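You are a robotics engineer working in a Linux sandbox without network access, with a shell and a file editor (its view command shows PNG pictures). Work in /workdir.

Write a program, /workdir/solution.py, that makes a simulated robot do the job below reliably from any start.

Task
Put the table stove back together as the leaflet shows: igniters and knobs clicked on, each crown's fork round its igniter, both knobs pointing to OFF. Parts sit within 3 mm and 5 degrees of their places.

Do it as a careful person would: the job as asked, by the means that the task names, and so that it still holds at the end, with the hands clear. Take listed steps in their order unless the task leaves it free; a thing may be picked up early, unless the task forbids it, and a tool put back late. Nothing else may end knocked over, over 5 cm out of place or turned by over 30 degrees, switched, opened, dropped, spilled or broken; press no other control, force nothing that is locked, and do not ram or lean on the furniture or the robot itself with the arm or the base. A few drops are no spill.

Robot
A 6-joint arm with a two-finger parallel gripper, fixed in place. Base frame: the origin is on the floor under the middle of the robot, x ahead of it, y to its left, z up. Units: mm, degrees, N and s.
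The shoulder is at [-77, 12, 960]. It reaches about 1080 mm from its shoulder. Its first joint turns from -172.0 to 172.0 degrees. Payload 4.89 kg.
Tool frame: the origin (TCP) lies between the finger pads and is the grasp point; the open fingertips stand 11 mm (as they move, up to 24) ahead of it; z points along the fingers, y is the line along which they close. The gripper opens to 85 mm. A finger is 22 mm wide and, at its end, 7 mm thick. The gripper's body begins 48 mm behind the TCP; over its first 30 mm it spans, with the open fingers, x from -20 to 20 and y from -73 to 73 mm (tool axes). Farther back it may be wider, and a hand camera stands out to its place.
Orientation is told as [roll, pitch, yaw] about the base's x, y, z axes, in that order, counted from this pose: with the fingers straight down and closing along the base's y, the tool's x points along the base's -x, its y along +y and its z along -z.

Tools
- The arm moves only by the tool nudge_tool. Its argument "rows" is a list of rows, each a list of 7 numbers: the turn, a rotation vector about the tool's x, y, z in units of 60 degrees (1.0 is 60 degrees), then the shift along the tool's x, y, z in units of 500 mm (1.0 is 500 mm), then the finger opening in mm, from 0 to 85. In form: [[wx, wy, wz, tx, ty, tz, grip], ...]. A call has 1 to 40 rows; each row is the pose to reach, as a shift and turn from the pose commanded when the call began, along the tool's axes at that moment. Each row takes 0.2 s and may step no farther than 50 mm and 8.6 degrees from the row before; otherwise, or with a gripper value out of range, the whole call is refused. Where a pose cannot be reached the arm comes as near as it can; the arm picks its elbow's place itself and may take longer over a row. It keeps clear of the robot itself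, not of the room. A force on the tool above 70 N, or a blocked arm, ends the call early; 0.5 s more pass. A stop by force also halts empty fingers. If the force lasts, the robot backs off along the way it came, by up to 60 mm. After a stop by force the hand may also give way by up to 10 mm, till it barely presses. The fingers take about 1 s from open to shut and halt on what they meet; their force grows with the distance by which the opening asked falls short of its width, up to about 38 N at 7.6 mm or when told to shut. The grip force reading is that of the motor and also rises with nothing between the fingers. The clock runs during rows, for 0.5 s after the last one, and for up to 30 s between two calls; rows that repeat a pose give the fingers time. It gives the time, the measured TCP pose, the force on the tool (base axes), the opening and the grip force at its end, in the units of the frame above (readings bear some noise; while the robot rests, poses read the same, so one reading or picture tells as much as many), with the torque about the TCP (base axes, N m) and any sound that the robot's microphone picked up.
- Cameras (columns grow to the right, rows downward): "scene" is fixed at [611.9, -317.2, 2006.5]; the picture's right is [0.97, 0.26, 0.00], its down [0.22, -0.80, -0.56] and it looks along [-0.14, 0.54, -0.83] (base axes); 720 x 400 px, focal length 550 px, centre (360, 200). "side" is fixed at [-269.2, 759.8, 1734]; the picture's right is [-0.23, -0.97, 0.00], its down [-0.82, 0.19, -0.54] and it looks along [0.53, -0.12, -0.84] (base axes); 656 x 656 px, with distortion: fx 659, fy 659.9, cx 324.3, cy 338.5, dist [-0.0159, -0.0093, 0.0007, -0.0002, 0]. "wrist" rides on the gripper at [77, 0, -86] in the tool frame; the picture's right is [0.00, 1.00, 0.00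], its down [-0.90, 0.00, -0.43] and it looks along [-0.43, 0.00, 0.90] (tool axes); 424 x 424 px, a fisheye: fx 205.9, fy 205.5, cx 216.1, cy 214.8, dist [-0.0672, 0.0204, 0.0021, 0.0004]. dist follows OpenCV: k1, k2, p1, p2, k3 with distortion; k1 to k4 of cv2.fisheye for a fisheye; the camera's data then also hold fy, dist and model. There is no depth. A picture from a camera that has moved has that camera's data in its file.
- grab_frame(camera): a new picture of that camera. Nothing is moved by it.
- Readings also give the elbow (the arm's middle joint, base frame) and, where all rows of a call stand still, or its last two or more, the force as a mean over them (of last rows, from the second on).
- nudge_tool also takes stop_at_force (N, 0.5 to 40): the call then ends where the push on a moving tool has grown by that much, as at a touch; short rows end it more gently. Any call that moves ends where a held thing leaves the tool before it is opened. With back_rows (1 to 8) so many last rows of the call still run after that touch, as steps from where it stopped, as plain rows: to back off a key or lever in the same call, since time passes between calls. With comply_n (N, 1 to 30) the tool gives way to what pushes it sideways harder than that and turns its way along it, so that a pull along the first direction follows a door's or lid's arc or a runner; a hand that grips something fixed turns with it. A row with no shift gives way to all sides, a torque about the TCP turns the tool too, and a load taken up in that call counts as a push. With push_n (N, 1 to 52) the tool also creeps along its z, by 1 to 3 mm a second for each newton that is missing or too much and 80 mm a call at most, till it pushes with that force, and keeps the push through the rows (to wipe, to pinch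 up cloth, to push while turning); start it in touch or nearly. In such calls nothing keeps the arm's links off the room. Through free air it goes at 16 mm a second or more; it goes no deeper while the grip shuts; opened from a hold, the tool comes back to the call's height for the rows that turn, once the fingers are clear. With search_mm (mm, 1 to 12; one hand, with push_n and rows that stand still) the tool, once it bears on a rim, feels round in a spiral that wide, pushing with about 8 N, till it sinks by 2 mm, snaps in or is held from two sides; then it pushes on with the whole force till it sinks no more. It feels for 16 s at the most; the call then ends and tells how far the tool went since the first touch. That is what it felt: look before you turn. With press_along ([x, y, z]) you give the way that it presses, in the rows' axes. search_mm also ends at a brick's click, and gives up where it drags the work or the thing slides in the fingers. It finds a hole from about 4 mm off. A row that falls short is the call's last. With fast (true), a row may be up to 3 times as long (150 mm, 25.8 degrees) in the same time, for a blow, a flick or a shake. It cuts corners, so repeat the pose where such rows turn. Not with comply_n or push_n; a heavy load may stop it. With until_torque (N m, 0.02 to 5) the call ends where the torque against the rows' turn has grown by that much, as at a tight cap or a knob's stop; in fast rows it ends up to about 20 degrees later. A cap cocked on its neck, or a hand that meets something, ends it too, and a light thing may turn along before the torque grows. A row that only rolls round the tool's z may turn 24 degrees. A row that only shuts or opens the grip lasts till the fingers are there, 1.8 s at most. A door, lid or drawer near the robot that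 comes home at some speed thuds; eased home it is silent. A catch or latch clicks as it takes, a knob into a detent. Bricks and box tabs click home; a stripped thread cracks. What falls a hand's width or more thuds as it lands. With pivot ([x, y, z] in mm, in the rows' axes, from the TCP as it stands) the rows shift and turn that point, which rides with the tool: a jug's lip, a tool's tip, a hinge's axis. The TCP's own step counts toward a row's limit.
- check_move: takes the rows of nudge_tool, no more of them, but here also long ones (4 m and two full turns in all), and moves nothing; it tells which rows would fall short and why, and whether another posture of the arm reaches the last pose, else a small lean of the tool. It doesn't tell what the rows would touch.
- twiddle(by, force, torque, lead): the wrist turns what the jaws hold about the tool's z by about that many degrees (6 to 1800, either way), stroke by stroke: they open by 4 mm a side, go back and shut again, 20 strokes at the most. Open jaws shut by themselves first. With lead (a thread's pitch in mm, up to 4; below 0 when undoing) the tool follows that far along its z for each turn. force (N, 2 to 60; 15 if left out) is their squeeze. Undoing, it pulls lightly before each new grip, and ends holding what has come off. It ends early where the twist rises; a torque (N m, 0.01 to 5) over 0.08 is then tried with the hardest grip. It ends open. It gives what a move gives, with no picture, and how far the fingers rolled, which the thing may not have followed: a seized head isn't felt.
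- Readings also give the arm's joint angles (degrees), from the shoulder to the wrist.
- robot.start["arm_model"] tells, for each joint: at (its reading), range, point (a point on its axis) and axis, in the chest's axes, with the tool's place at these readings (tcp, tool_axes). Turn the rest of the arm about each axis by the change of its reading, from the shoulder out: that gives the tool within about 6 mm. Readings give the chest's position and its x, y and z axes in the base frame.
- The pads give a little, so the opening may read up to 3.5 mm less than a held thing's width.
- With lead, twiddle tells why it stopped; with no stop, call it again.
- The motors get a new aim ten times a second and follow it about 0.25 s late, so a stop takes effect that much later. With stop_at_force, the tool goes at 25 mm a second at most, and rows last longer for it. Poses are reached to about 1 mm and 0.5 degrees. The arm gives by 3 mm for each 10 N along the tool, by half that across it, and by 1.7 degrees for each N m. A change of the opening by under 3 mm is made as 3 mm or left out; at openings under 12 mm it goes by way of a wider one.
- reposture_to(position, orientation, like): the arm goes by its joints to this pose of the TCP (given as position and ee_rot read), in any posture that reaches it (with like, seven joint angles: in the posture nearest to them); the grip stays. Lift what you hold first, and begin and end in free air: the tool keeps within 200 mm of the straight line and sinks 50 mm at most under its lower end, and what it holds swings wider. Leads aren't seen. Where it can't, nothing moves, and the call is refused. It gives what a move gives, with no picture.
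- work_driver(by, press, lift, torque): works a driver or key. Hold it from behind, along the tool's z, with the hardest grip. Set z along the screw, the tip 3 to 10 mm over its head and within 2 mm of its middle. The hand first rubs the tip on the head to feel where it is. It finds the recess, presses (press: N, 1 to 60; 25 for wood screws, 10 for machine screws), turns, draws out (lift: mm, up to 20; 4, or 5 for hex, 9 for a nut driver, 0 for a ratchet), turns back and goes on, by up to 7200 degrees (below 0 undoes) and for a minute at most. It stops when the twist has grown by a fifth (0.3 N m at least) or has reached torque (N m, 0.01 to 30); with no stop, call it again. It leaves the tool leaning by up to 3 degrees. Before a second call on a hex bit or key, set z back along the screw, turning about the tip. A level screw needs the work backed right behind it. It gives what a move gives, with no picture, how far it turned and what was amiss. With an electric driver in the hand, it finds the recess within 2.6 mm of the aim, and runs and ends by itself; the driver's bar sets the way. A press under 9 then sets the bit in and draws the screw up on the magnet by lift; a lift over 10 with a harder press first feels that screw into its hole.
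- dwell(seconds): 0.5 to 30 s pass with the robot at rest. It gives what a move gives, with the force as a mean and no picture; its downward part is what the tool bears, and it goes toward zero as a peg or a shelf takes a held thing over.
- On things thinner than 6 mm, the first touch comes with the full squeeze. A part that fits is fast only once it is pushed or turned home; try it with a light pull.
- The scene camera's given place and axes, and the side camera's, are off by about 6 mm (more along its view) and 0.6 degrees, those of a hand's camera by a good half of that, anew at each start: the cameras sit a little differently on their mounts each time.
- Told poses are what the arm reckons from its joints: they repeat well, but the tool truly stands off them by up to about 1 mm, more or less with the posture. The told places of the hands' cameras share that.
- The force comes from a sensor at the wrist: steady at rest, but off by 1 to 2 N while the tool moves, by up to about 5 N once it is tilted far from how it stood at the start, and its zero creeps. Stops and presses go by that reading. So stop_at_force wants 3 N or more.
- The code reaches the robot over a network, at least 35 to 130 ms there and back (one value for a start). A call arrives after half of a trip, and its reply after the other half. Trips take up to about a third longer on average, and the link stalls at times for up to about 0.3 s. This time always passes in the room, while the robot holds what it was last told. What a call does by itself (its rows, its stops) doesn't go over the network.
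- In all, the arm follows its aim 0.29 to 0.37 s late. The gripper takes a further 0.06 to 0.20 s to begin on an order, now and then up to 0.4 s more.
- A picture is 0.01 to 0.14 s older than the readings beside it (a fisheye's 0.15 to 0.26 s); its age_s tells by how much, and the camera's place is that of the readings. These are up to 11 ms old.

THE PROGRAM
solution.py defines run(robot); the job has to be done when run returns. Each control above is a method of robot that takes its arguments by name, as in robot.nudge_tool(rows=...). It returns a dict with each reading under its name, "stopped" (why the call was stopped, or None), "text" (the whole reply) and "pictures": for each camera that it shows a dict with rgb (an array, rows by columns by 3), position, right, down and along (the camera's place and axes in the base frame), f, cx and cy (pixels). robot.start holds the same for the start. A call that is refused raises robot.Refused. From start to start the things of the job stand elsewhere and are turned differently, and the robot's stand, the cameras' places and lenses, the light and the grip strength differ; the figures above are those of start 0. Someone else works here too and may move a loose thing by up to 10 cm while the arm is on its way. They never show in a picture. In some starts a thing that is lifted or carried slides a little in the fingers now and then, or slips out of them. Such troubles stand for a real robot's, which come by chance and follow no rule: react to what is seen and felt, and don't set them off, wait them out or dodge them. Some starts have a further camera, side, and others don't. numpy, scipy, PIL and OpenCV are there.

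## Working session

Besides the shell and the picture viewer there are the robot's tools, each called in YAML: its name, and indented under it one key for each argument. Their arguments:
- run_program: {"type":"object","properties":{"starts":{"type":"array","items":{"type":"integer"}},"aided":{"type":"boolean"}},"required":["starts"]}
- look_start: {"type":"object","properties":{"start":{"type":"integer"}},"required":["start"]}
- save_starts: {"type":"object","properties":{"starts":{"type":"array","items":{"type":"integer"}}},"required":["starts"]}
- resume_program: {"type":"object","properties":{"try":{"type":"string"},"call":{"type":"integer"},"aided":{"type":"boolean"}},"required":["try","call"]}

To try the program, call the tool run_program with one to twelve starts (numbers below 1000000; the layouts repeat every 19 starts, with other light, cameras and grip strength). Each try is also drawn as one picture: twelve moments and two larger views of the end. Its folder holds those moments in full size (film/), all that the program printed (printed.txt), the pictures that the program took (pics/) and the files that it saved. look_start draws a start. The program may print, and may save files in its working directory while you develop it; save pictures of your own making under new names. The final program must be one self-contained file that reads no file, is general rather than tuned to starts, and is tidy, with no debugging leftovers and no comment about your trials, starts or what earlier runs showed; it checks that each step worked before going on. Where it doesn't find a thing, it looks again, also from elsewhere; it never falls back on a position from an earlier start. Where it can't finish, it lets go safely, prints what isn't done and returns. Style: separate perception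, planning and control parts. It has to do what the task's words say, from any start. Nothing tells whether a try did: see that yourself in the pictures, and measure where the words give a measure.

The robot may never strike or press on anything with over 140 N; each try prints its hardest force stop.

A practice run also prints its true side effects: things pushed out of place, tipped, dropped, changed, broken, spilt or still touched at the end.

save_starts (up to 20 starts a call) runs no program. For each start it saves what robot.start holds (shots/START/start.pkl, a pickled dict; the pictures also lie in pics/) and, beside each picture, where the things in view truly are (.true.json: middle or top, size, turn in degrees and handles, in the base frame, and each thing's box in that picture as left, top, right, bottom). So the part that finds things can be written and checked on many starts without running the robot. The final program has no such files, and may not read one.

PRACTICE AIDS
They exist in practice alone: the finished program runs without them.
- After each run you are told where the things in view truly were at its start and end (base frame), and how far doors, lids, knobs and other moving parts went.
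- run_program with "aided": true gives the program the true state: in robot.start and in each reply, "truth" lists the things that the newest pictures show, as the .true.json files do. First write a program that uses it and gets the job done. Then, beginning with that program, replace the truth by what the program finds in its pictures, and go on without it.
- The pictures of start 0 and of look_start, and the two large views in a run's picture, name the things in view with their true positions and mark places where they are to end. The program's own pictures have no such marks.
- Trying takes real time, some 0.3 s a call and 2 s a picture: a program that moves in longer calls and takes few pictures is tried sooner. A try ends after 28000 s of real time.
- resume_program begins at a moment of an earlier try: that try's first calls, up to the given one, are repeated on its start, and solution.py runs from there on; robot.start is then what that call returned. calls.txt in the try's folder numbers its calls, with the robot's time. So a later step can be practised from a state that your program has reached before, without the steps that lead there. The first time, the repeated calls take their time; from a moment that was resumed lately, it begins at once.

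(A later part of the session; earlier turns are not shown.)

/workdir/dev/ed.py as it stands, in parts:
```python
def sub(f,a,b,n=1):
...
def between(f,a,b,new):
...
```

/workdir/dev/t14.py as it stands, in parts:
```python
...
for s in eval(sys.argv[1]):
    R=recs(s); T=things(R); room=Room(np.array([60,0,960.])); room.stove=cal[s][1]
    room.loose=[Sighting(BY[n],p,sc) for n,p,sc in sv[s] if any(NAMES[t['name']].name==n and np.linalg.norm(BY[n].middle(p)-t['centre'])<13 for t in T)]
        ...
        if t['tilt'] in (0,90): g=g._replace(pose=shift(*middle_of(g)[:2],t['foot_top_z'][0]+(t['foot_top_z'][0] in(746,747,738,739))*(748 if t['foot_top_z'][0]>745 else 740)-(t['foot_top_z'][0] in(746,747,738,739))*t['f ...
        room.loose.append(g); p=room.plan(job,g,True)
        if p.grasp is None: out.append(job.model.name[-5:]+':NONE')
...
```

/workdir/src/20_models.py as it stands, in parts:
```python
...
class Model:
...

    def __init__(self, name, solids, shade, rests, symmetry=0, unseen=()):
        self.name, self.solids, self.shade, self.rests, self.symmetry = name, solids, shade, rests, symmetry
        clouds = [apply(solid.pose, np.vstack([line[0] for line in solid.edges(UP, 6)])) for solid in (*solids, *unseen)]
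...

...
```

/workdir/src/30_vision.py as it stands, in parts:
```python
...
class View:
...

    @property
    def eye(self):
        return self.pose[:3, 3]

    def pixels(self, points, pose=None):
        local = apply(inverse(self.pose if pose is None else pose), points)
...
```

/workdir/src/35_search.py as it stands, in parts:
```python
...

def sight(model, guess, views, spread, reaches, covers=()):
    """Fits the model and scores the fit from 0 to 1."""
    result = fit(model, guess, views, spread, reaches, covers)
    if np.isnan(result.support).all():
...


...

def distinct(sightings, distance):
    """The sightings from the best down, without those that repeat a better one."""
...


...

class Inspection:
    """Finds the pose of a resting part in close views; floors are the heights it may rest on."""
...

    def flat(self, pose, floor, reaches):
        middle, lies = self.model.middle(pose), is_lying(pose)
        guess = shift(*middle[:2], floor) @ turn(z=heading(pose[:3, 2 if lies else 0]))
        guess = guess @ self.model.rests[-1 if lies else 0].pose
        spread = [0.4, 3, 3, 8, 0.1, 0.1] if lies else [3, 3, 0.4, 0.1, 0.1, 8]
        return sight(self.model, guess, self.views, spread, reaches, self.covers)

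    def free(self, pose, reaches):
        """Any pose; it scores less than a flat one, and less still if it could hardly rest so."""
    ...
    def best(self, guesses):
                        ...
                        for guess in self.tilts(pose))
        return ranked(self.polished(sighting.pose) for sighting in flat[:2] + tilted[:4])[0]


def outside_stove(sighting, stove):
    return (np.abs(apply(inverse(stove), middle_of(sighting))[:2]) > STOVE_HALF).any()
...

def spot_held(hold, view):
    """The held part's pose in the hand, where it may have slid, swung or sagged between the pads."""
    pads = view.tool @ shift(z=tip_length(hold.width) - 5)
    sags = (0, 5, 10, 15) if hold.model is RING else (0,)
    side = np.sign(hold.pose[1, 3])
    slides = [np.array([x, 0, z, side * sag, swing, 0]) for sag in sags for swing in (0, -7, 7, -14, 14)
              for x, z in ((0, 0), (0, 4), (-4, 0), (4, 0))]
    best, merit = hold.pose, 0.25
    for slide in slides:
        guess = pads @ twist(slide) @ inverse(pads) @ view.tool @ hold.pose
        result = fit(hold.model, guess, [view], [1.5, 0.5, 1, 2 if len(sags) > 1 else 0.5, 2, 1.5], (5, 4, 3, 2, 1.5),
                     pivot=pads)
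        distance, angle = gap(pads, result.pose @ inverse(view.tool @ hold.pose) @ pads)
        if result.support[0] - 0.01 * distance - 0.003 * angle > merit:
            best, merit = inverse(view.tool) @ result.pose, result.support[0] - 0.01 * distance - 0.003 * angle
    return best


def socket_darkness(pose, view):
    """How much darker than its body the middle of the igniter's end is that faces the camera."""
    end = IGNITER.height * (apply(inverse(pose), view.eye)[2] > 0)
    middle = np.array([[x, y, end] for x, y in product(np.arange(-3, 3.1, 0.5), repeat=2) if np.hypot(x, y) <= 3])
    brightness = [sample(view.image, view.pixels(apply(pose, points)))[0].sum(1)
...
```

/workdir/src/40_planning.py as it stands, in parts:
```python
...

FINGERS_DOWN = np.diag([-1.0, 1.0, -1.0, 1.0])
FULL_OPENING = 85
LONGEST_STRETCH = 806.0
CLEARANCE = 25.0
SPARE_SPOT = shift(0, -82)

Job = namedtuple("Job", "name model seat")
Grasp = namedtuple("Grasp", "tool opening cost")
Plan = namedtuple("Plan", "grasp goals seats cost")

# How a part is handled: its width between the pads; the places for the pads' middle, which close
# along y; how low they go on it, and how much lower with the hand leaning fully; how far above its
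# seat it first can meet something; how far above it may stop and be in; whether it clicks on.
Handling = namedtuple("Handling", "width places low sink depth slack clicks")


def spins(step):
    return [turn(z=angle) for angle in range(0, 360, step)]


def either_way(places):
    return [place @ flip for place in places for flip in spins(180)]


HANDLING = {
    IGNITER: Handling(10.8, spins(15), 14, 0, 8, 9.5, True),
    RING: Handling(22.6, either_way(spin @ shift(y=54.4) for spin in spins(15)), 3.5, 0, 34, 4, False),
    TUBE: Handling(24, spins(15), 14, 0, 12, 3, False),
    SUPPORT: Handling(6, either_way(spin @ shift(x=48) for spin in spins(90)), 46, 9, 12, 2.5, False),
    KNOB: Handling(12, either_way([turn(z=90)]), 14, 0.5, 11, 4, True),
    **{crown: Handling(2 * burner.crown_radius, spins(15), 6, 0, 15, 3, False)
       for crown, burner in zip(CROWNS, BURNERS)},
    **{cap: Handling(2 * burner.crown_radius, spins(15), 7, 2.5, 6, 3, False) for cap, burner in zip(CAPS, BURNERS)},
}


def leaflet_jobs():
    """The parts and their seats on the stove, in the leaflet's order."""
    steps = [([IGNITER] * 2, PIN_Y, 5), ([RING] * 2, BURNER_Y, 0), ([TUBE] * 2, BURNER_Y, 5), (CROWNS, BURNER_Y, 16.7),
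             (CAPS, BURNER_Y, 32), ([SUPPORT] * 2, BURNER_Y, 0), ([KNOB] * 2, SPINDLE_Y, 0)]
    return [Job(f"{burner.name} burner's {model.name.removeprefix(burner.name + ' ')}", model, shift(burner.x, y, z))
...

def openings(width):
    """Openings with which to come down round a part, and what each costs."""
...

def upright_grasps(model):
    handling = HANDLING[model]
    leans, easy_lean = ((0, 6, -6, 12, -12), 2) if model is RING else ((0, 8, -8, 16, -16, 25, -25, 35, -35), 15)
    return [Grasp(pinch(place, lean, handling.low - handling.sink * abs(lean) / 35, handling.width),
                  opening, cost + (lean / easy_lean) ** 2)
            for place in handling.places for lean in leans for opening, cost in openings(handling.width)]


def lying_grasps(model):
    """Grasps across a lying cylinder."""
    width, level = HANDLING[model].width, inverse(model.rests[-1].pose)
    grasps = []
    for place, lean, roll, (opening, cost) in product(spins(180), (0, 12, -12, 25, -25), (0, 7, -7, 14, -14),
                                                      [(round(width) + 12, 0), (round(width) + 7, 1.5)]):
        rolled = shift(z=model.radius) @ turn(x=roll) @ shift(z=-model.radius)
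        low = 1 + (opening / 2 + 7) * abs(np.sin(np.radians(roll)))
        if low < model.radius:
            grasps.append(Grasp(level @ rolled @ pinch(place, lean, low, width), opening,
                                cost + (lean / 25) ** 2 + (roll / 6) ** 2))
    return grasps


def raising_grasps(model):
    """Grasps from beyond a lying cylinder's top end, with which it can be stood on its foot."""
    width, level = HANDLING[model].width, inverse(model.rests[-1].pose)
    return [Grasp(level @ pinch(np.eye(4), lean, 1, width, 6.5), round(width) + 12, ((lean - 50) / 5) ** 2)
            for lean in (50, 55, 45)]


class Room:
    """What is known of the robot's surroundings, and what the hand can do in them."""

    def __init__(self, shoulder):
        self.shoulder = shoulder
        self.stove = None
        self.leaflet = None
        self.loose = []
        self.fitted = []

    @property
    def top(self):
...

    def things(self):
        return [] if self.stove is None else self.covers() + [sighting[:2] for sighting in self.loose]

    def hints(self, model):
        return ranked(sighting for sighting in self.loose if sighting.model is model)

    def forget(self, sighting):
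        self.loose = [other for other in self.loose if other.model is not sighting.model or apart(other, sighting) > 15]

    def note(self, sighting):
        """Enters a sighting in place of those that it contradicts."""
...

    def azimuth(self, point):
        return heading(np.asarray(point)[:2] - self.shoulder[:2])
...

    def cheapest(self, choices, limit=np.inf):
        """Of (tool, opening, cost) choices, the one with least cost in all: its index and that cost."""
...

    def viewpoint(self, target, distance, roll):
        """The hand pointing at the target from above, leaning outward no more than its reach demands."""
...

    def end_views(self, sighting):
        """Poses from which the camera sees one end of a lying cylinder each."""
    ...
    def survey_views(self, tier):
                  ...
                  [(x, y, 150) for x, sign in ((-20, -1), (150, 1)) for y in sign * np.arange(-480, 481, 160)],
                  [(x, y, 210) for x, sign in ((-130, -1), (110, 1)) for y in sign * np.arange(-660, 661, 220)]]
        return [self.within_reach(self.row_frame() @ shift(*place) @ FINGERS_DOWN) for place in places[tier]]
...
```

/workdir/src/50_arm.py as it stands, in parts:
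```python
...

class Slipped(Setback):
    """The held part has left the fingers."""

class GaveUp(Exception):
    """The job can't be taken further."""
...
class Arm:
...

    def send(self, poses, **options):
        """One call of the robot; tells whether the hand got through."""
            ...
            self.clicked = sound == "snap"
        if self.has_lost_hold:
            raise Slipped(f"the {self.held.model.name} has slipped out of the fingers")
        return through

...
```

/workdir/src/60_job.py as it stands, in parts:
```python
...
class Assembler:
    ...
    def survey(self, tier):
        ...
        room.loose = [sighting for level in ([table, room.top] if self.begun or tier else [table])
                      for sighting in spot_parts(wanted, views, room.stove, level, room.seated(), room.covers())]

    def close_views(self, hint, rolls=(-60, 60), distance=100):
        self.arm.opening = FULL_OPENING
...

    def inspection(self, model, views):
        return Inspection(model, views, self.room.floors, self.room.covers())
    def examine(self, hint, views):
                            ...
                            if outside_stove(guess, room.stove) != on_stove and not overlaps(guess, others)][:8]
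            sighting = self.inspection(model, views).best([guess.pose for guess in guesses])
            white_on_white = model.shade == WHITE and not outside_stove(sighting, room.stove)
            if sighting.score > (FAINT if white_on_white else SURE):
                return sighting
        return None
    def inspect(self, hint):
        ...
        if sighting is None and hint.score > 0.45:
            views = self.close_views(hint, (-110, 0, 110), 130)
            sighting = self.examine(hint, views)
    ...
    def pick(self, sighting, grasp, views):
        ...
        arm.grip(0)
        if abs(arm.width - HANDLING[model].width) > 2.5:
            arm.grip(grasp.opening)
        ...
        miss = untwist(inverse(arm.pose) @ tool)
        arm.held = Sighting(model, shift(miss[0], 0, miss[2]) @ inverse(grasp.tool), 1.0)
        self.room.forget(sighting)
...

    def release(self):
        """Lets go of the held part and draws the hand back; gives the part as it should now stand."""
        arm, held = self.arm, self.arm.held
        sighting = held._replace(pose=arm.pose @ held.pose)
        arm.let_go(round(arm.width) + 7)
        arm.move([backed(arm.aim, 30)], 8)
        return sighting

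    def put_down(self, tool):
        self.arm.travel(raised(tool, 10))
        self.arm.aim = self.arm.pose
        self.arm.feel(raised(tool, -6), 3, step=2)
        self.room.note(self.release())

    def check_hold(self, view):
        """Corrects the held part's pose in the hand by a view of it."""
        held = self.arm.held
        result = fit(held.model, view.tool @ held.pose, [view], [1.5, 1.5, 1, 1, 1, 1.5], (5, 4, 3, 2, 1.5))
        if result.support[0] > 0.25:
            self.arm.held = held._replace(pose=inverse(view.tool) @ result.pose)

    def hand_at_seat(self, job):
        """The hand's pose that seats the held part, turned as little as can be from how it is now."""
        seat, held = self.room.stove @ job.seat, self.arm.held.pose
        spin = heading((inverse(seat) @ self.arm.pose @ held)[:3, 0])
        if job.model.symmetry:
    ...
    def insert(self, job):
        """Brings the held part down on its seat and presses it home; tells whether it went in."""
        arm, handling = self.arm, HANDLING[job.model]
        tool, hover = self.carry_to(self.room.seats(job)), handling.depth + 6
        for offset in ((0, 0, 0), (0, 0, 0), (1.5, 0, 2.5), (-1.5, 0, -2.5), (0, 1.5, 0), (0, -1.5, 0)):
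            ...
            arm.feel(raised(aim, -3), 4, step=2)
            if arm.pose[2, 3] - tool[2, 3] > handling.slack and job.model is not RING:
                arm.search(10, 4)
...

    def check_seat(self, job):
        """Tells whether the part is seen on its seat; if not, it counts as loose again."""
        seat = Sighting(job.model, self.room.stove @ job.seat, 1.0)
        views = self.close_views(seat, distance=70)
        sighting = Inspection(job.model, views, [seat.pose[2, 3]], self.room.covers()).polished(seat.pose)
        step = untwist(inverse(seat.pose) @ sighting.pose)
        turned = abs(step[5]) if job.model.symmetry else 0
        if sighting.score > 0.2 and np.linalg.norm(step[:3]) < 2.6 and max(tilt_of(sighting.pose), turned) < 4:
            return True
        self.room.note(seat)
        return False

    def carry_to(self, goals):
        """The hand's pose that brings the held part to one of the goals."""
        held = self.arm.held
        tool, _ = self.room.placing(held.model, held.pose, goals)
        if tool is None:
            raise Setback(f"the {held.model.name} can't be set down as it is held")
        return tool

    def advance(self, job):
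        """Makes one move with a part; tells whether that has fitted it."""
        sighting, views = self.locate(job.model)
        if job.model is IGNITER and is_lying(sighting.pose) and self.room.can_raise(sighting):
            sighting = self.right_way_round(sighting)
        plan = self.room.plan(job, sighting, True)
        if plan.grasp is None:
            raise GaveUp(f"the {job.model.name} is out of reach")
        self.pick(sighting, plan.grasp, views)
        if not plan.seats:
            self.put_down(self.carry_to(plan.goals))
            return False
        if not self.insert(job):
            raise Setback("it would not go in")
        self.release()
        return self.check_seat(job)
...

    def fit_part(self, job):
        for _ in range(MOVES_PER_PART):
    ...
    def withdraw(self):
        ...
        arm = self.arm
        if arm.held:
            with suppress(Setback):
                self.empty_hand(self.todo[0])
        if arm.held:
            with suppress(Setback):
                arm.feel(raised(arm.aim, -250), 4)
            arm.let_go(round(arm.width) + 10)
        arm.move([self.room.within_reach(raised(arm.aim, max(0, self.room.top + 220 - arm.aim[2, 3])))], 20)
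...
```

```bash
cd /workdir; python3 - <<'EOF'
exec(open('dev/ed.py').read())
between('40','FINGERS_DOWN = ','def leaflet_jobs','''FINGERS_DOWN = np.diag([-1.0, 1.0, -1.0, 1.0])
FULL_OPENING = 85
LONGEST_STRETCH = 806.0
CLEARANCE = 25.0
COST_OF_TOUCH = 25.0
SPARE_SPOTS = ((0, -82), (0, -100), (0, 95))

Job = namedtuple("Job", "name model seat")
Grasp = namedtuple("Grasp", "tool width opening cost")
Plan = namedtuple("Plan", "grasp goals seats cost")

# How an upright part is gripped: its width between the pads; the places for the pads' middle, which
# close along y; how low they go on it, and how much lower with the hand leaning fully; how far the
# hand may lean; by how much the fingers open beyond the width, best first.
Grip = namedtuple("Grip", "width places low sink lean margins", defaults=(0, 35, (16, 9)))

# How a part goes on: how far above its seat it first can meet something; how far above it may stop
# and be in; whether it clicks; how far off it may be seen afterwards.
Seating = namedtuple("Seating", "depth slack clicks play", defaults=(False, 2.6))


def spins(step):
    return [turn(z=angle) for angle in range(0, 360, step)]


def either_way(places):
    return [place @ flip for place in places for flip in spins(180)]


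GRIPS = {
    IGNITER: Grip(10.8, spins(15), 14),
    RING: Grip(5.5, either_way(spin @ shift(0, 61, 5) @ turn(x=-14) for spin in spins(15)), 0, 0, 12, (9,)),
    TUBE: Grip(24, spins(15), 14),
    SUPPORT: Grip(6, either_way(spin @ shift(x=48) for spin in spins(90)), 46, 9),
    KNOB: Grip(12, either_way([turn(z=90)]), 14, 0.5),
    **{crown: Grip(2 * burner.crown_radius, spins(15), 6) for crown, burner in zip(CROWNS, BURNERS)},
    **{cap: Grip(2 * burner.crown_radius, spins(15), 7, 2.5) for cap, burner in zip(CAPS, BURNERS)},
}
SEATINGS = {IGNITER: Seating(8, 9.5, True), RING: Seating(34, 3, play=2.1), TUBE: Seating(12, 3),
            SUPPORT: Seating(12, 2.5), KNOB: Seating(11, 4, True),
            **dict.fromkeys(CROWNS, Seating(15, 3)), **dict.fromkeys(CAPS, Seating(6, 3))}


''')
between('40','def openings','class Room','''def upright_grasps(model):
    grip = GRIPS[model]
    leans = {round(grip.lean * share) * side for share in (0, 0.23, 0.46, 0.72, 1) for side in (1, -1)}
    return [Grasp(pinch(place, lean, grip.low - grip.sink * abs(lean) / grip.lean, grip.width), grip.width,
                  round(grip.width) + margin, 1.5 * rank + (2.3 * lean / grip.lean) ** 2)
            for place in grip.places for lean in sorted(leans) for rank, margin in enumerate(grip.margins)]


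def waist_frames(sighting):
    """Level frames in the middle of a toppled part's round body, with y across it and x to its top."""
    body, pose = sighting.model.solids[0], sighting.pose
    waist = shift(*apply(pose, [0, 0, (body.low + body.high) / 2]))
    return [waist @ spin for spin in ([turn(z=heading(pose[:3, 2]))] if tilt_of(pose) < 160 else spins(30))]


def toppled_grasp(sighting, place, width, margin, lean, roll=0, inset=None):
    """The grasp at a place in a toppled part, as deep as the floor under it allows, or None."""
    body = sighting.model.solids[0]
    height = min(body.radius, place[2, 3] - apply(sighting.pose, sighting.model.hull)[:, 2].min())
    dip = min(9, height - 1 - ((width + margin) / 2 + 7) * abs(np.sin(np.radians(roll))))
    tool = inverse(sighting.pose) @ pinch(place @ turn(x=roll), lean, -dip, width, inset)
    return Grasp(tool, width, round(width + margin), (roll / 6) ** 2 + 0.3 * max(0, 12 - margin)) if dip > 0 else None


def carrying_grasps(sighting):
    """Grasps from above on a toppled part: across its body or, less gladly, from end to end."""
    model, grasps = sighting.model, []
    for place, lean, roll, margin in product(either_way(waist_frames(sighting)), (0, 12, -12, 25, -25),
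                                             (0, 7, -7, 14, -14), (12, 7)):
        across = toppled_grasp(sighting, place, 2 * model.solids[0].radius, margin, lean, roll)
        grasps += [across._replace(cost=across.cost + (lean / 25) ** 2)] if across else []
        if abs(tilt_of(sighting.pose) - 90) < 25:
            place = shift(*(middle_of(sighting) - place[:3, 3])) @ place @ turn(z=90)
            lengthwise = toppled_grasp(sighting, place, model.hull[:, 2].max(), margin + 4, lean, roll)
            grasps += [lengthwise._replace(cost=lengthwise.cost + (lean / 25) ** 2 + 10)] if lengthwise else []
    return grasps


def righting_grasps(sighting, place):
    """Grasps from beyond a toppled part's top end, with which it can be turned toward upright."""
    body = sighting.model.solids[0]
    inset = min(6.5, (body.high - body.low) / 2)
    grasps = [toppled_grasp(sighting, place, 2 * body.radius, 12, lean, inset=inset) for lean in (50, 55, 45, 35, 25)]
    return [grasp for grasp in grasps if grasp]


def resting_at(model, pose, point):
    """The pose moved so that the part's middle is over the point, and its lowest point level with it."""
    middle = model.middle(pose)
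    return shift(*(point[:2] - middle[:2]), point[2] - apply(pose, model.hull)[:, 2].min()) @ pose


''')
between('40','    def cheapest','    def viewpoint','''    def cheapest(self, choices, things, limit=np.inf):
        """Of (tool, opening, cost) choices, the one with least cost in all: its index and that cost."""
        costs = [cost + self.awkwardness(tool) for tool, _, cost in choices]
        best = None
        for index in np.argsort(costs):
            if costs[index] >= limit:
                break
            total = costs[index] + self.crowding(*choices[index][:2], things)
            if total < limit:
                best, limit = index, total
        return best, limit

    def placing(self, hold, goals, things, limit=np.inf):
        """The hand's pose that best brings a held part to one of the goals (or None), and its cost."""
        choices = [(goal.pose @ inverse(hold.pose), round(hold.width) + 7, goal.cost) for goal in goals]
        index, cost = self.cheapest(choices, things, limit)
        return None if index is None else choices[index][0], cost

    def transfer(self, sighting, grasps, goals, seats=False):
        """The best way to take a part with one of the grasps to one of the goals."""
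        best, others = Plan(None, goals, seats, np.inf), self.things(but=sighting)
        costs = [grasp.cost + self.awkwardness(sighting.pose @ grasp.tool) for grasp in grasps]
        holds = [Hold(sighting.model, inverse(grasp.tool), grasp.width) for grasp in grasps]
        least = min([10] + [self.placing(holds[index], goals, others, 10)[1] for index in np.argsort(costs)[:6]]) - 1
        for index in np.argsort(costs):
            grasp, cost = grasps[index], costs[index]
            if cost + least >= best.cost:
                break
            cost += self.crowding(sighting.pose @ grasp.tool, grasp.opening, others + [sighting[:2]])
            if cost + least < best.cost:
                tool, more = self.placing(holds[index], goals, others, best.cost - cost)
                if tool is not None:
                    best = Plan(grasp, goals, seats, cost + more)
        return best

    def seats(self, job):
        return [Goal(self.stove @ job.seat @ spin, 0) for spin in spins(job.model.symmetry or 15)]

    def spare_goals(self, sighting, poses):
        """Goals at the free spots of the stove's top for a part turned as in (pose, cost) pairs."""
        model, goals = sighting.model, []
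        points = np.vstack([np.zeros((0, 3))] + [apply(pose, other.hull) for other, pose in self.things(but=sighting)[1:]])
        for rank, spot in enumerate(apply(self.stove, [(x, y, 0) for x, y in SPARE_SPOTS])):
            if not (np.linalg.norm(points - spot, axis=1) < model.radius + 3).any():
                goals += [Goal(resting_at(model, pose, spot), cost + 2 * rank) for pose, cost in poses]
        return goals

    def stands(self, sighting):
        return self.spare_goals(sighting, [(self.stove @ spin, 0) for spin in spins(15)])

    def beds(self, sighting):
        """Goals where a toppled part lies across the arm, so that the hand can lean to both its ends."""
        azimuth = self.azimuth(apply(self.stove, [*SPARE_SPOTS[0], 0]))
        level = settled(sighting.model, sighting.pose, 0)
        ahead = heading(level[:3, 2 if is_lying(level) else 1])
        return self.spare_goals(sighting, [(turn(z=azimuth + angle - ahead) @ level, 0) for angle in (90, -90)])

    def righting(self, sighting):
        """The best way to stand a toppled part up, or so far up that it falls on its foot when let go."""
        model, plans = sighting.model, []
        for place in waist_frames(sighting):
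            pose = inverse(place) @ sighting.pose
            upright = turn(y=-np.degrees(np.arctan2(pose[0, 2], pose[2, 2]))) @ pose
            poses = [(self.stove @ spin @ upright, 0) for spin in spins(15)]
            if model.height < 2 * model.radius:
                poses += [(self.stove @ spin @ turn(z=yaw) @ turn(y=tilt) @ upright, tilt / 10)
                          for spin in spins(180) for yaw in (0, 15, -15, 30, -30) for tilt in (15, 30, 45, 60, 70, 78)]
            plans.append(self.transfer(sighting, righting_grasps(sighting, place), self.spare_goals(sighting, poses)))
        return min(plans, key=lambda plan: plan.cost)

    def shows_both_ends(self, igniter):
        """Whether a lying igniter is on the stove where it can be stood up, whichever its top end is."""
        ways = (igniter, igniter._replace(pose=end_for_end(IGNITER, igniter.pose)))
        return (is_lying(igniter.pose) and not outside_stove(igniter, self.stove)
                and all(self.righting(way).cost < COST_OF_TOUCH for way in ways))

    def plan(self, job, sighting):
        """The next move of a part: to its seat if that can be, or else to a better pose on the stove."""
        model = job.model
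        if model.radius > 50:
            return self.transfer(sighting, upright_grasps(model), self.seats(job), True)
        if tilt_of(sighting.pose) < 45:
            plan = self.transfer(sighting, upright_grasps(model), self.seats(job), True)
            if plan.cost < COST_OF_TOUCH:
                return plan
            detour = self.transfer(sighting, upright_grasps(model), self.stands(sighting))
            return detour if detour.cost < plan.cost - 10 else plan
        if model is not IGNITER or self.shows_both_ends(sighting):
            plan = self.righting(sighting)
            if plan.cost < COST_OF_TOUCH:
                return plan
        return self.transfer(sighting, carrying_grasps(sighting), self.beds(sighting))

    def aside(self, job, sighting):
        """Where a held part can be put aside as it is."""
        if job.model.radius > 50:
            return self.seats(job)
        return self.stands(sighting) if tilt_of(sighting.pose) < 45 else self.beds(sighting)

''')
sub('40','''Plan = namedtuple''','''Goal = namedtuple("Goal", "pose cost")
Plan = namedtuple''')
between('40','    def things','    def hints','''    def things(self, but=None):
        if self.stove is None:
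            return []
        return self.covers() + [other[:2] for other in self.loose if but is None or not is_same(other, but)]

''')
between('40','    def forget','    def note','''    def forget(self, sighting):
        self.loose = [other for other in self.loose if not is_same(other, sighting)]

''')
sub('35','''def distinct(''','''def is_same(a, b):
    return a.model is b.model and apart(a, b) < 15


def distinct(''')
sub('40','''    def end_views(self''','''    def close_viewpoints(self, hint, distance):
        """Two poses that show a part from different sides, without the stove in the way."""
        target = middle_of(hint) + UP * hint.model.height / 2
        points = apply(inverse(self.stove) @ raised(hint.pose, 2), hint.model.hull)

        def hidden_share(tool):
            eye = (inverse(self.stove) @ tool @ NOMINAL_MOUNT)[:3, 3]
            return blocked(STOVE.solids[:1], points, unit(eye - points)).mean()

        pairs = [[self.viewpoint(target, distance, wrap(middle + side)) for side in (-60, 60)]
                 for middle in (0, 45, -45, 90, -90, 180)]
        return min(pairs, key=lambda pair: round(4 * max(map(hidden_share, pair))))

    def is_on_table(self, sighting):
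        """Whether a sighting is near enough to the stove to be one of its parts."""
        x, y, _ = apply(inverse(self.row_frame()), middle_of(sighting))
        return -270 < x < 420 and abs(y) < 640

    def end_views(self''')
sub('40','''[(x, y, 210) for x, sign in ((-130, -1), (110, 1)) for y in sign * np.arange(-660, 661, 220)]]''','''[(x, y, 210) for x, sign in ((-110, -1), (110, 1)) for y in sign * np.arange(-540, 541, 180)]]''')
# ---- models: tilts at which a thing can rest
sub('35','''class Inspection:''','''def settled(model, pose, floor):
    """The pose tipped about the part's middle to the nearest way to rest, and set on the floor."""
    tilt = min((tilt_of(rest.pose) for rest in model.rests + model.spills), key=lambda tilt: abs(tilt - tilt_of(pose)))
    middle = shift(*model.middle(pose))
    pose = middle @ turn(*(tilt - tilt_of(pose)) * unit(np.cross(UP, pose[:3, 2]))) @ inverse(middle) @ pose
    return shift(z=floor - apply(pose, model.hull)[:, 2].min()) @ pose


class Inspection:''')
between('35','    def flat(self','    def free','''    def flat(self, pose, floor, reaches):
        guess = settled(self.model, pose, floor)
        return sight(self.model, guess, self.views, [3, 3, 0.4, 0.1, 0.1, 8], reaches, self.covers,
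                     shift(*self.model.middle(guess)))

''')
sub('35','''def sight(model, guess, views, spread, reaches, covers=()):''','''def sight(model, guess, views, spread, reaches, covers=(), pivot=None):''')
sub('35','''result = fit(model, guess, views, spread, reaches, covers)''','''result = fit(model, guess, views, spread, reaches, covers, pivot=pivot)''')
sub('20','''symmetry=0, unseen=()):
''','''symmetry=0, unseen=(), spills=()):
        self.spills = list(spills)
''')
between('35','def spot_held','def socket_darkness','''def spot_held(hold, view):
    """The held part's pose in the hand, where it may have slid or swung between the pads."""
    pads, model = view.tool @ shift(z=tip_length(hold.width) - 5), hold.model
    in_pads = inverse(pads) @ view.tool @ hold.pose
    swivels = (0, 3.5, -3.5, 7, -7) if model is RING else (0,)

    def best_of(slides):
        fits = [fit(model, pads @ twist(slide) @ in_pads, [view], [1.5, 0.7, 1, 1, 2, 1.5], (5, 4, 3, 2, 1.5), pivot=pads)
                for slide in slides]
        return max(((np.nan_to_num(result.support[0]), result.pose) for result in fits), key=lambda pair: pair[0])

    support, pose = best_of([0, 0, 0, 0, 0, swivel] for swivel in swivels)
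    wider = best_of([x, 0, z, 0, swing, swivel] for swivel in swivels[:3] for swing in (0, -8, 8, -16, 16)
                    for x, z in ((0, 0), (0, 4), (-4, 0), (4, 0)))
    if wider[0] > support + 0.15:
        support, pose = wider
    distance, angle = gap(pads, pose @ inverse(in_pads))
    moved = model.radius > 50 or distance > 2 or angle > 3
    return inverse(view.tool) @ pose if support > 0.25 and moved else hold.pose


''')
# ---- arm
between('50','    @property\n    def has_lost_hold','    def send','')
sub('50','''        if self.has_lost_hold:
            raise Slipped(f"the {self.held.model.name} has slipped out of the fingers")
''','''        if self.held and (self.width < max(1, self.held.width - 5) or "left the tool" in str(self.reading["stopped"])):
            model, self.held = self.held.model, None
            self.room.note_fall(model, self.pose[:3, 3])
            raise Setback(f"the {model.name} has slipped out of the fingers")
''')
between('50','class Slipped','class GaveUp','')
sub('40','''    def azimuth(self, point):''','''    def note_fall(self, model, point):
        """Enters a part as lying, any way up, somewhere near the spot under the point."""
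        guess = Sighting(model, shift(*point), 1.0)
        floor = self.floors[1 if outside_stove(guess, self.stove) else 2]
        self.loose.append(guess._replace(pose=shift(*point[:2], floor)))
        self.fallen.add(model)

    def azimuth(self, point):''')
sub('40','''        self.fitted = []
''','''        self.fitted = []
        self.fallen = set()
''')
# ---- job
between('60','    def close_views','    def inspection','''    def close_views(self, hint, distance=100):
        poses = self.room.close_viewpoints(hint, distance)
        self.arm.opening = FULL_OPENING
        return self.arm.look_from_all(sorted(poses, key=lambda pose: gap(self.arm.aim, pose)[1]))

    def wide_views(self, hint):
        return self.arm.look_from_all(self.room.viewpoint(middle_of(hint), 140, roll) for roll in (-110, 0, 110))

''')
sub('60','self.close_views(hint, (-110, 0, 110), 130)','self.wide_views(hint)')
sub('60','''room.seated(), room.covers())]''','''room.seated(), room.covers())
                      if room.is_on_table(sighting)]''')
sub('60','''            if sighting.score > (FAINT if white_on_white else SURE):
''','''            if (sighting.score > (FAINT if white_on_white else SURE) and room.is_on_table(sighting)
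                    and not inspection.is_mistaken(sighting, [job.model for job in self.todo])):
''')
sub('60','''            sighting = self.inspection(model, views).best([guess.pose for guess in guesses])
''','''            inspection = self.inspection(model, views)
            sighting = inspection.best([guess.pose for guess in guesses])
''')
sub('35','''def outside_stove(''','''    def is_mistaken(self, sighting, models):
        """Whether a weak sighting is better explained by a look-alike among the models."""
        alike = {model for model in models if model is not self.model and model.shade == self.model.shade
                 and 0.5 < model.radius / self.model.radius < 2}
        return sighting.score < 0.6 and any(
            Inspection(model, self.views, self.floors, self.covers).best([shift(*sighting.pose[:3, 3])]).score
            > sighting.score + 0.05 for model in alike)


def outside_stove(''')
sub('35','''[:4])[0]


    def is_mistaken''','''[:4])[0]

    def is_mistaken''')
sub('60','''        if abs(arm.width - HANDLING[model].width) > 2.5:''','''        if not -4 < arm.width - grasp.width < 2.5:''')
sub('60','''Sighting(model, shift(miss[0], 0, miss[2]) @ inverse(grasp.tool), 1.0)''','''Hold(model, shift(miss[0], 0, miss[2]) @ inverse(grasp.tool), grasp.width)''')
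between('60','    def release','    def hand_at_seat','''    def release(self):
        """Lets go of the held part and draws the hand back; gives the part as it was let go."""
        sighting = self.arm.carried
        self.arm.let_go(round(self.arm.held.width) + 7)
        self.arm.move([backed(self.arm.aim, 30)], 8)
        return sighting

    def hand_at(self, goals):
        """The hand's pose that brings the held part to one of the goals."""
        tool, _ = self.room.placing(self.arm.held, goals, self.room.things())
        if tool is None:
            raise Setback(f"the {self.arm.held.model.name} can't be set down as it is held")
        return tool

    def put_down(self, goals):
        tool = self.hand_at(goals)
        self.arm.travel(raised(tool, 10))
        self.arm.aim = self.arm.pose
        self.arm.feel(raised(tool, -6), 3, step=2)
        self.room.note(self.release())

    def check_hold(self, view):
        self.arm.held = self.arm.held._replace(pose=spot_held(self.arm.held, view))

''')
sub('50','''    def send(self''','''    @property
    def carried(self):
        return Sighting(self.held.model, self.pose @ self.held.pose, 1.0)

    def send(self''')
sub('60','''arm, handling = self.arm, HANDLING[job.model]''','''arm, seating = self.arm, SEATINGS[job.model]''')
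sub('60','handling.','seating.',0)
sub('60','self.carry_to(self.room.seats','self.hand_at(self.room.seats',0)
sub('60',' and job.model is not RING:',':')
between('60','    def check_seat','    def fit_part','''    def check_seat(self, job):
        """Tells whether the part is seen on its seat; if not, it counts as loose again."""
        seat = Sighting(job.model, self.room.stove @ job.seat, 1.0)
        views = self.close_views(seat, distance=70)
        sighting = Inspection(job.model, views, [seat.pose[2, 3]], self.room.covers()).polished(seat.pose)
        if sighting.score > 0.2 and self.room.is_seated(job, sighting):
            return True
        self.room.note(seat)
        return False

    def advance(self, job):
        """Makes one move with a part; tells whether that has fitted it."""
        sighting, views = self.locate(job.model)
        if not SEATINGS[job.model].clicks and self.room.is_seated(job, sighting):
            self.room.forget(sighting)
            return True
        if job.model is IGNITER and self.room.shows_both_ends(sighting):
            sighting = self.right_way_round(sighting)
        plan = self.room.plan(job, sighting)
        if plan.grasp is None:
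            raise GaveUp(f"the {job.model.name} is out of reach")
        self.pick(sighting, plan.grasp, views)
        if not plan.seats:
            self.put_down(plan.goals)
            return False
        if not self.insert(job):
            raise Setback("it would not go in")
        self.release()
        return self.check_seat(job)

    def empty_hand(self, job):
        if self.arm.held:
            self.put_down(self.room.aside(job, self.arm.carried))

''')
sub('60','''        if arm.held:
            with suppress(Setback):
                self.empty_hand(self.todo[0])
        if arm.held:
            with suppress(Setback):
                arm.feel(raised(arm.aim, -250), 4)
''','''        if arm.held:
            with suppress(Setback):
                self.empty_hand(self.todo[0])
        if arm.held:
            with suppress(Setback):
                arm.feel(raised(arm.aim, -250), 4)
''')
sub('40','''    def spare_goals(''','''    def is_seated(self, job, sighting):
        step = untwist(inverse(self.stove @ job.seat) @ sighting.pose)
        turned = abs(wrap(step[5], job.model.symmetry)) if job.model.symmetry else 0
        return np.linalg.norm(step[:3]) < SEATINGS[job.model].play and max(tilt_of(sighting.pose), turned) < 4

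    def spare_goals(''')
EOF
cd dev; sed -i 's/room.plan(job,g,True)/room.plan(job,g)/; s/room.stove=cal\[s\]\[1\]/room.stove=cal[s][1]; room.leaflet=spot_leaflet([rview(r,cal[s][0]) for r in [R[1]]+R[8:12]],room.row_frame(),room.stove)/' t14.py; (python3 t14.py "range(19,28)" > /tmp/a.txt 2>&1 & python3 t14.py "range(28,38)" > /tmp/b.txt 2>&1; wait; cat /tmp/a.txt /tmp/b.txt)
```

```text
19 iter:2/0* iter:8/12* ring:3/14 ring:3/14 tube:1/0 tube:1/0 rown:0/0 rown:0/0  cap:0/0  cap:0/0 port:0/3 port:0/0 knob:1/0 knob:1/0 18
20 iter:1/8 iter:4/12* ring:3/14 ring:3/14 tube:1/0 tube:1/0 rown:0/0 rown:0/0  cap:0/0  cap:2/5 port:0/5 port:0/0 knob:1/11 knob:1/0 21
21 iter:8/25* iter:9/14* ring:3/14 ring:3/14 tube:1/0 tube:1/0 rown:0/0 rown:0/0  cap:0/0  cap:0/0 port:0/0 port:0/3 knob:1/0 knob:1/0 19
22 iter:2/0* iter:2/0* ring:3/14 ring:3/14 tube:1/0 tube:1/0 rown:0/0 rown:0/0  cap:1/0  cap:0/0 port:0/0 port:1/8 knob:1/0 knob:1/0 20
23 iter:3/12* iter:7/7* ring:3/14 ring:3/14 tube:1/0 tube:1/0 rown:0/0 rown:0/0  cap:1/7  cap:0/0 port:0/6 port:4/25 knob:1/4 knob:1/0 17
24 iter:2/0* iter:2/0* ring:3/14 ring:3/14 tube:1/0 tube:1/0 rown:0/0 rown:0/0  cap:5/25  cap:0/0 port:0/6 port:2/16 knob:1/0 knob:1/15 17
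25 iter:2/0* iter:2/0* ring:3/14 ring:3/14 tube:1/0 tube:1/0 rown:0/0 rown:0/0  cap:0/0  cap:0/0 port:0/0 port:0/0 knob:1/16 knob:1/8 23
26 iter:2/0* iter:12/0* ring:3/14 ring:3/14 tube:1/0 tube:1/0 rown:0/0 rown:0/0  cap:0/0  cap:5/17 port:0/0 port:0/4 knob:1/0 knob:1/0 22
27 iter:4/0* iter:2/0* ring:3/14 ring:3/14 tube:1/0 tube:1/0 rown:0/0 rown:0/0  cap:4/6  cap:0/0 port:0/0 port:0/0 knob:1/0 knob:1/0 23
28 iter:13/28* iter:3/12* ring:3/14 ring:3/14 tube:1/0 tube:1/0 rown:0/0 rown:0/0  cap:4/7  cap:0/0 port:0/3 port:0/0 knob:4/16 knob:1/0 19
29 iter:1/8 iter:5/0* ring:3/14 ring:3/14 tube:1/0 tube:1/0 rown:0/0 rown:0/0  cap:0/0  cap:0/0 port:0/4 port:0/0 knob:2/0 knob:2/12 20
30 iter:1/8 iter:15/0* ring:3/14 ring:3/14 tube:1/0 tube:1/0 rown:0/0 rown:0/0  cap:1/8  cap:0/0 port:0/0 port:0/8 knob:1/0 knob:1/0 18
31 iter:2/0* iter:6/12* ring:3/14 ring:3/14 tube:1/0 tube:1/0 rown:0/0 rown:0/0  cap:1/8  cap:0/0 port:0/0 port:5/25 knob:1/0 knob:2/8 19
32 iter:3/12* iter:4/14* ring:3/14 ring:3/14 tube:1/0 tube:1/0 rown:0/0 rown:0/0  cap:0/0  cap:0/0 port:0/0 port:0/0 knob:1/0 knob:1/0 23
33 iter:7/25* iter:2/0* ring:3/14 ring:3/14 tube:1/0 tube:1/0 rown:0/0 rown:0/0  cap:0/0  cap:0/0 port:0/3 port:0/0 knob:1/0 knob:1/7 23
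34 iter:1/8 iter:2/0* ring:3/14 ring:3/14 tube:1/0 tube:1/0 rown:0/0 rown:0/0  cap:2/9  cap:0/0 port:0/0 port:0/0 knob:2/11 knob:1/2 25
35 iter:2/0* iter:3/12* ring:3/14 ring:3/14 tube:1/0 tube:1/0 rown:0/0 rown:0/0  cap:2/8  cap:0/0 port:0/3 port:2/16 knob:1/0 knob:12/35 20
36 iter:2/0* iter:5/14* ring:3/14 ring:3/14 tube:1/0 tube:1/0 rown:0/0 rown:0/0  cap:0/0  cap:0/0 port:0/0 port:0/0 knob:1/0 knob:1/0 24
37 iter:2/0* iter:2/0* ring:3/14 ring:3/14 tube:1/0 tube:1/0 rown:0/0 rown:0/0  cap:1/8  cap:5/22 port:0/4 port:1/8 knob:1/0 knob:1/0 19
```

```bash
cd /workdir && ls -la . src dev && wc -l src/*.py dev/probe.py && cat build.sh
```

```text
.:
total 120
drwxr-xr-x  9 agent agent  4096 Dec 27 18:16 .
drwxr-xr-x 22 root  root   4096 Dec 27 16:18 ..
-rwxr-xr-x  1 agent agent   185 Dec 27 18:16 build.sh
drwxr-xr-x  2 agent agent  4096 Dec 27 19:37 dev
drwxr-xr-x  2 agent agent  4096 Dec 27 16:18 pics
drwxr-xr-x 37 agent agent  4096 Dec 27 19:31 runs
drwxr-xr-x 21 agent agent  4096 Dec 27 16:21 shots
-rw-r--r--  1 agent agent 81112 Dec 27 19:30 solution.py
drwxr-xr-x  2 agent agent  4096 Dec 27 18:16 src
drwxr-xr-x  3 agent agent  4096 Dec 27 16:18 start0
drwxr-xr-x  2 agent agent  4096 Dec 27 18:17 tmp

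dev:
total 672
drwxr-xr-x 2 agent agent   4096 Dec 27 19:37 .
drwxr-xr-x 9 agent agent   4096 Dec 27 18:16 ..
-rw-r--r-- 1 agent agent   4361 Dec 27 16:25 base.py
-rw-r--r-- 1 agent agent   1921 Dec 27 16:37 base2.py
-rw-r--r-- 1 agent agent    640 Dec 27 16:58 c1.py
-rw-r--r-- 1 agent agent    232 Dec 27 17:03 c2.py
-rw-r--r-- 1 agent agent   1258 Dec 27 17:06 c3.py
-rw-r--r-- 1 agent agent   6278 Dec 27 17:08 cal.pkl
-rw-r--r-- 1 agent agent  45038 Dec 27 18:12 close.pkl
-rw-r--r-- 1 agent agent   6122 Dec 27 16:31 core0.py
-rw-r--r-- 1 agent agent   1000 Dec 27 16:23 e1.py
-rw-r--r-- 1 agent agent   1051 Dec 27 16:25 e2.py
-rw-r--r-- 1 agent agent    946 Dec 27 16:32 e3.py
-rw-r--r-- 1 agent agent   1170 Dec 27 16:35 e4.py
-rw-r--r-- 1 agent agent   2114 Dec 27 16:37 e5.py
-rw-r--r-- 1 agent agent   4052 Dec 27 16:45 e6.py
-rw-r--r-- 1 agent agent   2693 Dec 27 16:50 e7.py
-rw-r--r-- 1 agent agent   2383 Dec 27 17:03 e8.py
-rw-r--r-- 1 agent agent   1541 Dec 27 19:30 e9.py
-rw-r--r-- 1 agent agent    460 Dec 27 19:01 ed.py
-rw-r--r-- 1 agent agent    638 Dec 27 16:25 leaf.py
-rw-r--r-- 1 agent agent   2313 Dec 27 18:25 lib.py
-rw-r--r-- 1 agent agent    392 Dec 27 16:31 m1.npy
-rw-r--r-- 1 agent agent   1441 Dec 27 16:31 m1.py
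-rw-r--r-- 1 agent agent   2976 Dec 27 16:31 m2.py
-rw-r--r-- 1 agent agent    795 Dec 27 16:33 m3.py
-rw-r--r-- 1 agent agent   1020 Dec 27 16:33 m4.py
-rw-r--r-- 1 agent agent   1855 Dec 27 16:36 m5.py
-rw-r--r-- 1 agent agent   5552 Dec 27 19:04 probe.py
-rw-r--r-- 1 agent agent 310710 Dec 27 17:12 rows.pkl
-rw-r--r-- 1 agent agent  94957 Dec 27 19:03 survey.pkl
-rw-r--r-- 1 agent agent    748 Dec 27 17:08 t1.py
-rw-r--r-- 1 agent agent    330 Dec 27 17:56 t10.py
-rw-r--r-- 1 agent agent   1045 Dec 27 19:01 t11.py
-rw-r--r-- 1 agent agent    307 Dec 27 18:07 t12.py
-rw-r--r-- 1 agent agent    509 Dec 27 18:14 t13.py
-rw-r--r-- 1 agent agent   1498 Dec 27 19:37 t14.py
-rw-r--r-- 1 agent agent    535 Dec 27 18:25 t15.py
-rw-r--r-- 1 agent agent   1639 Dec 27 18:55 t16.py
-rw-r--r-- 1 agent agent    451 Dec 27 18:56 t17.py
-rw-r--r-- 1 agent agent    894 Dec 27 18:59 t18.py
-rw-r--r-- 1 agent agent    452 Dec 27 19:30 t19.py
-rw-r--r-- 1 agent agent   1474 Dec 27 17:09 t2.py
-rw-r--r-- 1 agent agent   1597 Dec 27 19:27 t20.py
-rw-r--r-- 1 agent agent   2337 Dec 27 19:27 t21.py
-rw-r--r-- 1 agent agent    371 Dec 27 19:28 t22.py
-rw-r--r-- 1 agent agent   1455 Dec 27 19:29 t23.py
-rw-r--r-- 1 agent agent    628 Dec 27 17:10 t3.py
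-rw-r--r-- 1 agent agent   2027 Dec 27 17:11 t4.py
-rw-r--r-- 1 agent agent    838 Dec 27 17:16 t5.py
-rw-r--r-- 1 agent agent    744 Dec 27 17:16 t6.py
-rw-r--r-- 1 agent agent    903 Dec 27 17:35 t7.py
-rw-r--r-- 1 agent agent   1619 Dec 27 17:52 t8.py
-rw-r--r-- 1 agent agent   1624 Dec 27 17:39 t9.py
-rw-r--r-- 1 agent agent    366 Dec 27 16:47 v8.py
-rw-r--r-- 1 agent agent    732 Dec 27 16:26 viz.py

src:
total 108
drwxr-xr-x 2 agent agent  4096 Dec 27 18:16 .
drwxr-xr-x 9 agent agent  4096 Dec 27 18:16 ..
-rw-r--r-- 1 agent agent   296 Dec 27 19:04 00_head.py
-rw-r--r-- 1 agent agent  7712 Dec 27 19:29 10_geometry.py
-rw-r--r-- 1 agent agent  5684 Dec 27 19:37 20_models.py
-rw-r--r-- 1 agent agent  9779 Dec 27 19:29 30_vision.py
-rw-r--r-- 1 agent agent 16714 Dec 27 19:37 35_search.py
-rw-r--r-- 1 agent agent 21458 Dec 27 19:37 40_planning.py
-rw-r--r-- 1 agent agent  4568 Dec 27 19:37 50_arm.py
-rw-r--r-- 1 agent agent 13684 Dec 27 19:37 60_job.py
   12 src/00_head.py
  216 src/10_geometry.py
  118 src/20_models.py
  184 src/30_vision.py
  331 src/35_search.py
  405 src/40_planning.py
  111 src/50_arm.py
  298 src/60_job.py
   75 dev/probe.py
 1750 total
#!/bin/bash
cd /workdir; cat src/*.py > solution.py; [ "$1" = dev ] && cat dev/probe.py >> solution.py; python3 -c "import ast;ast.parse(open('solution.py').read())"; wc -l solution.py
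```

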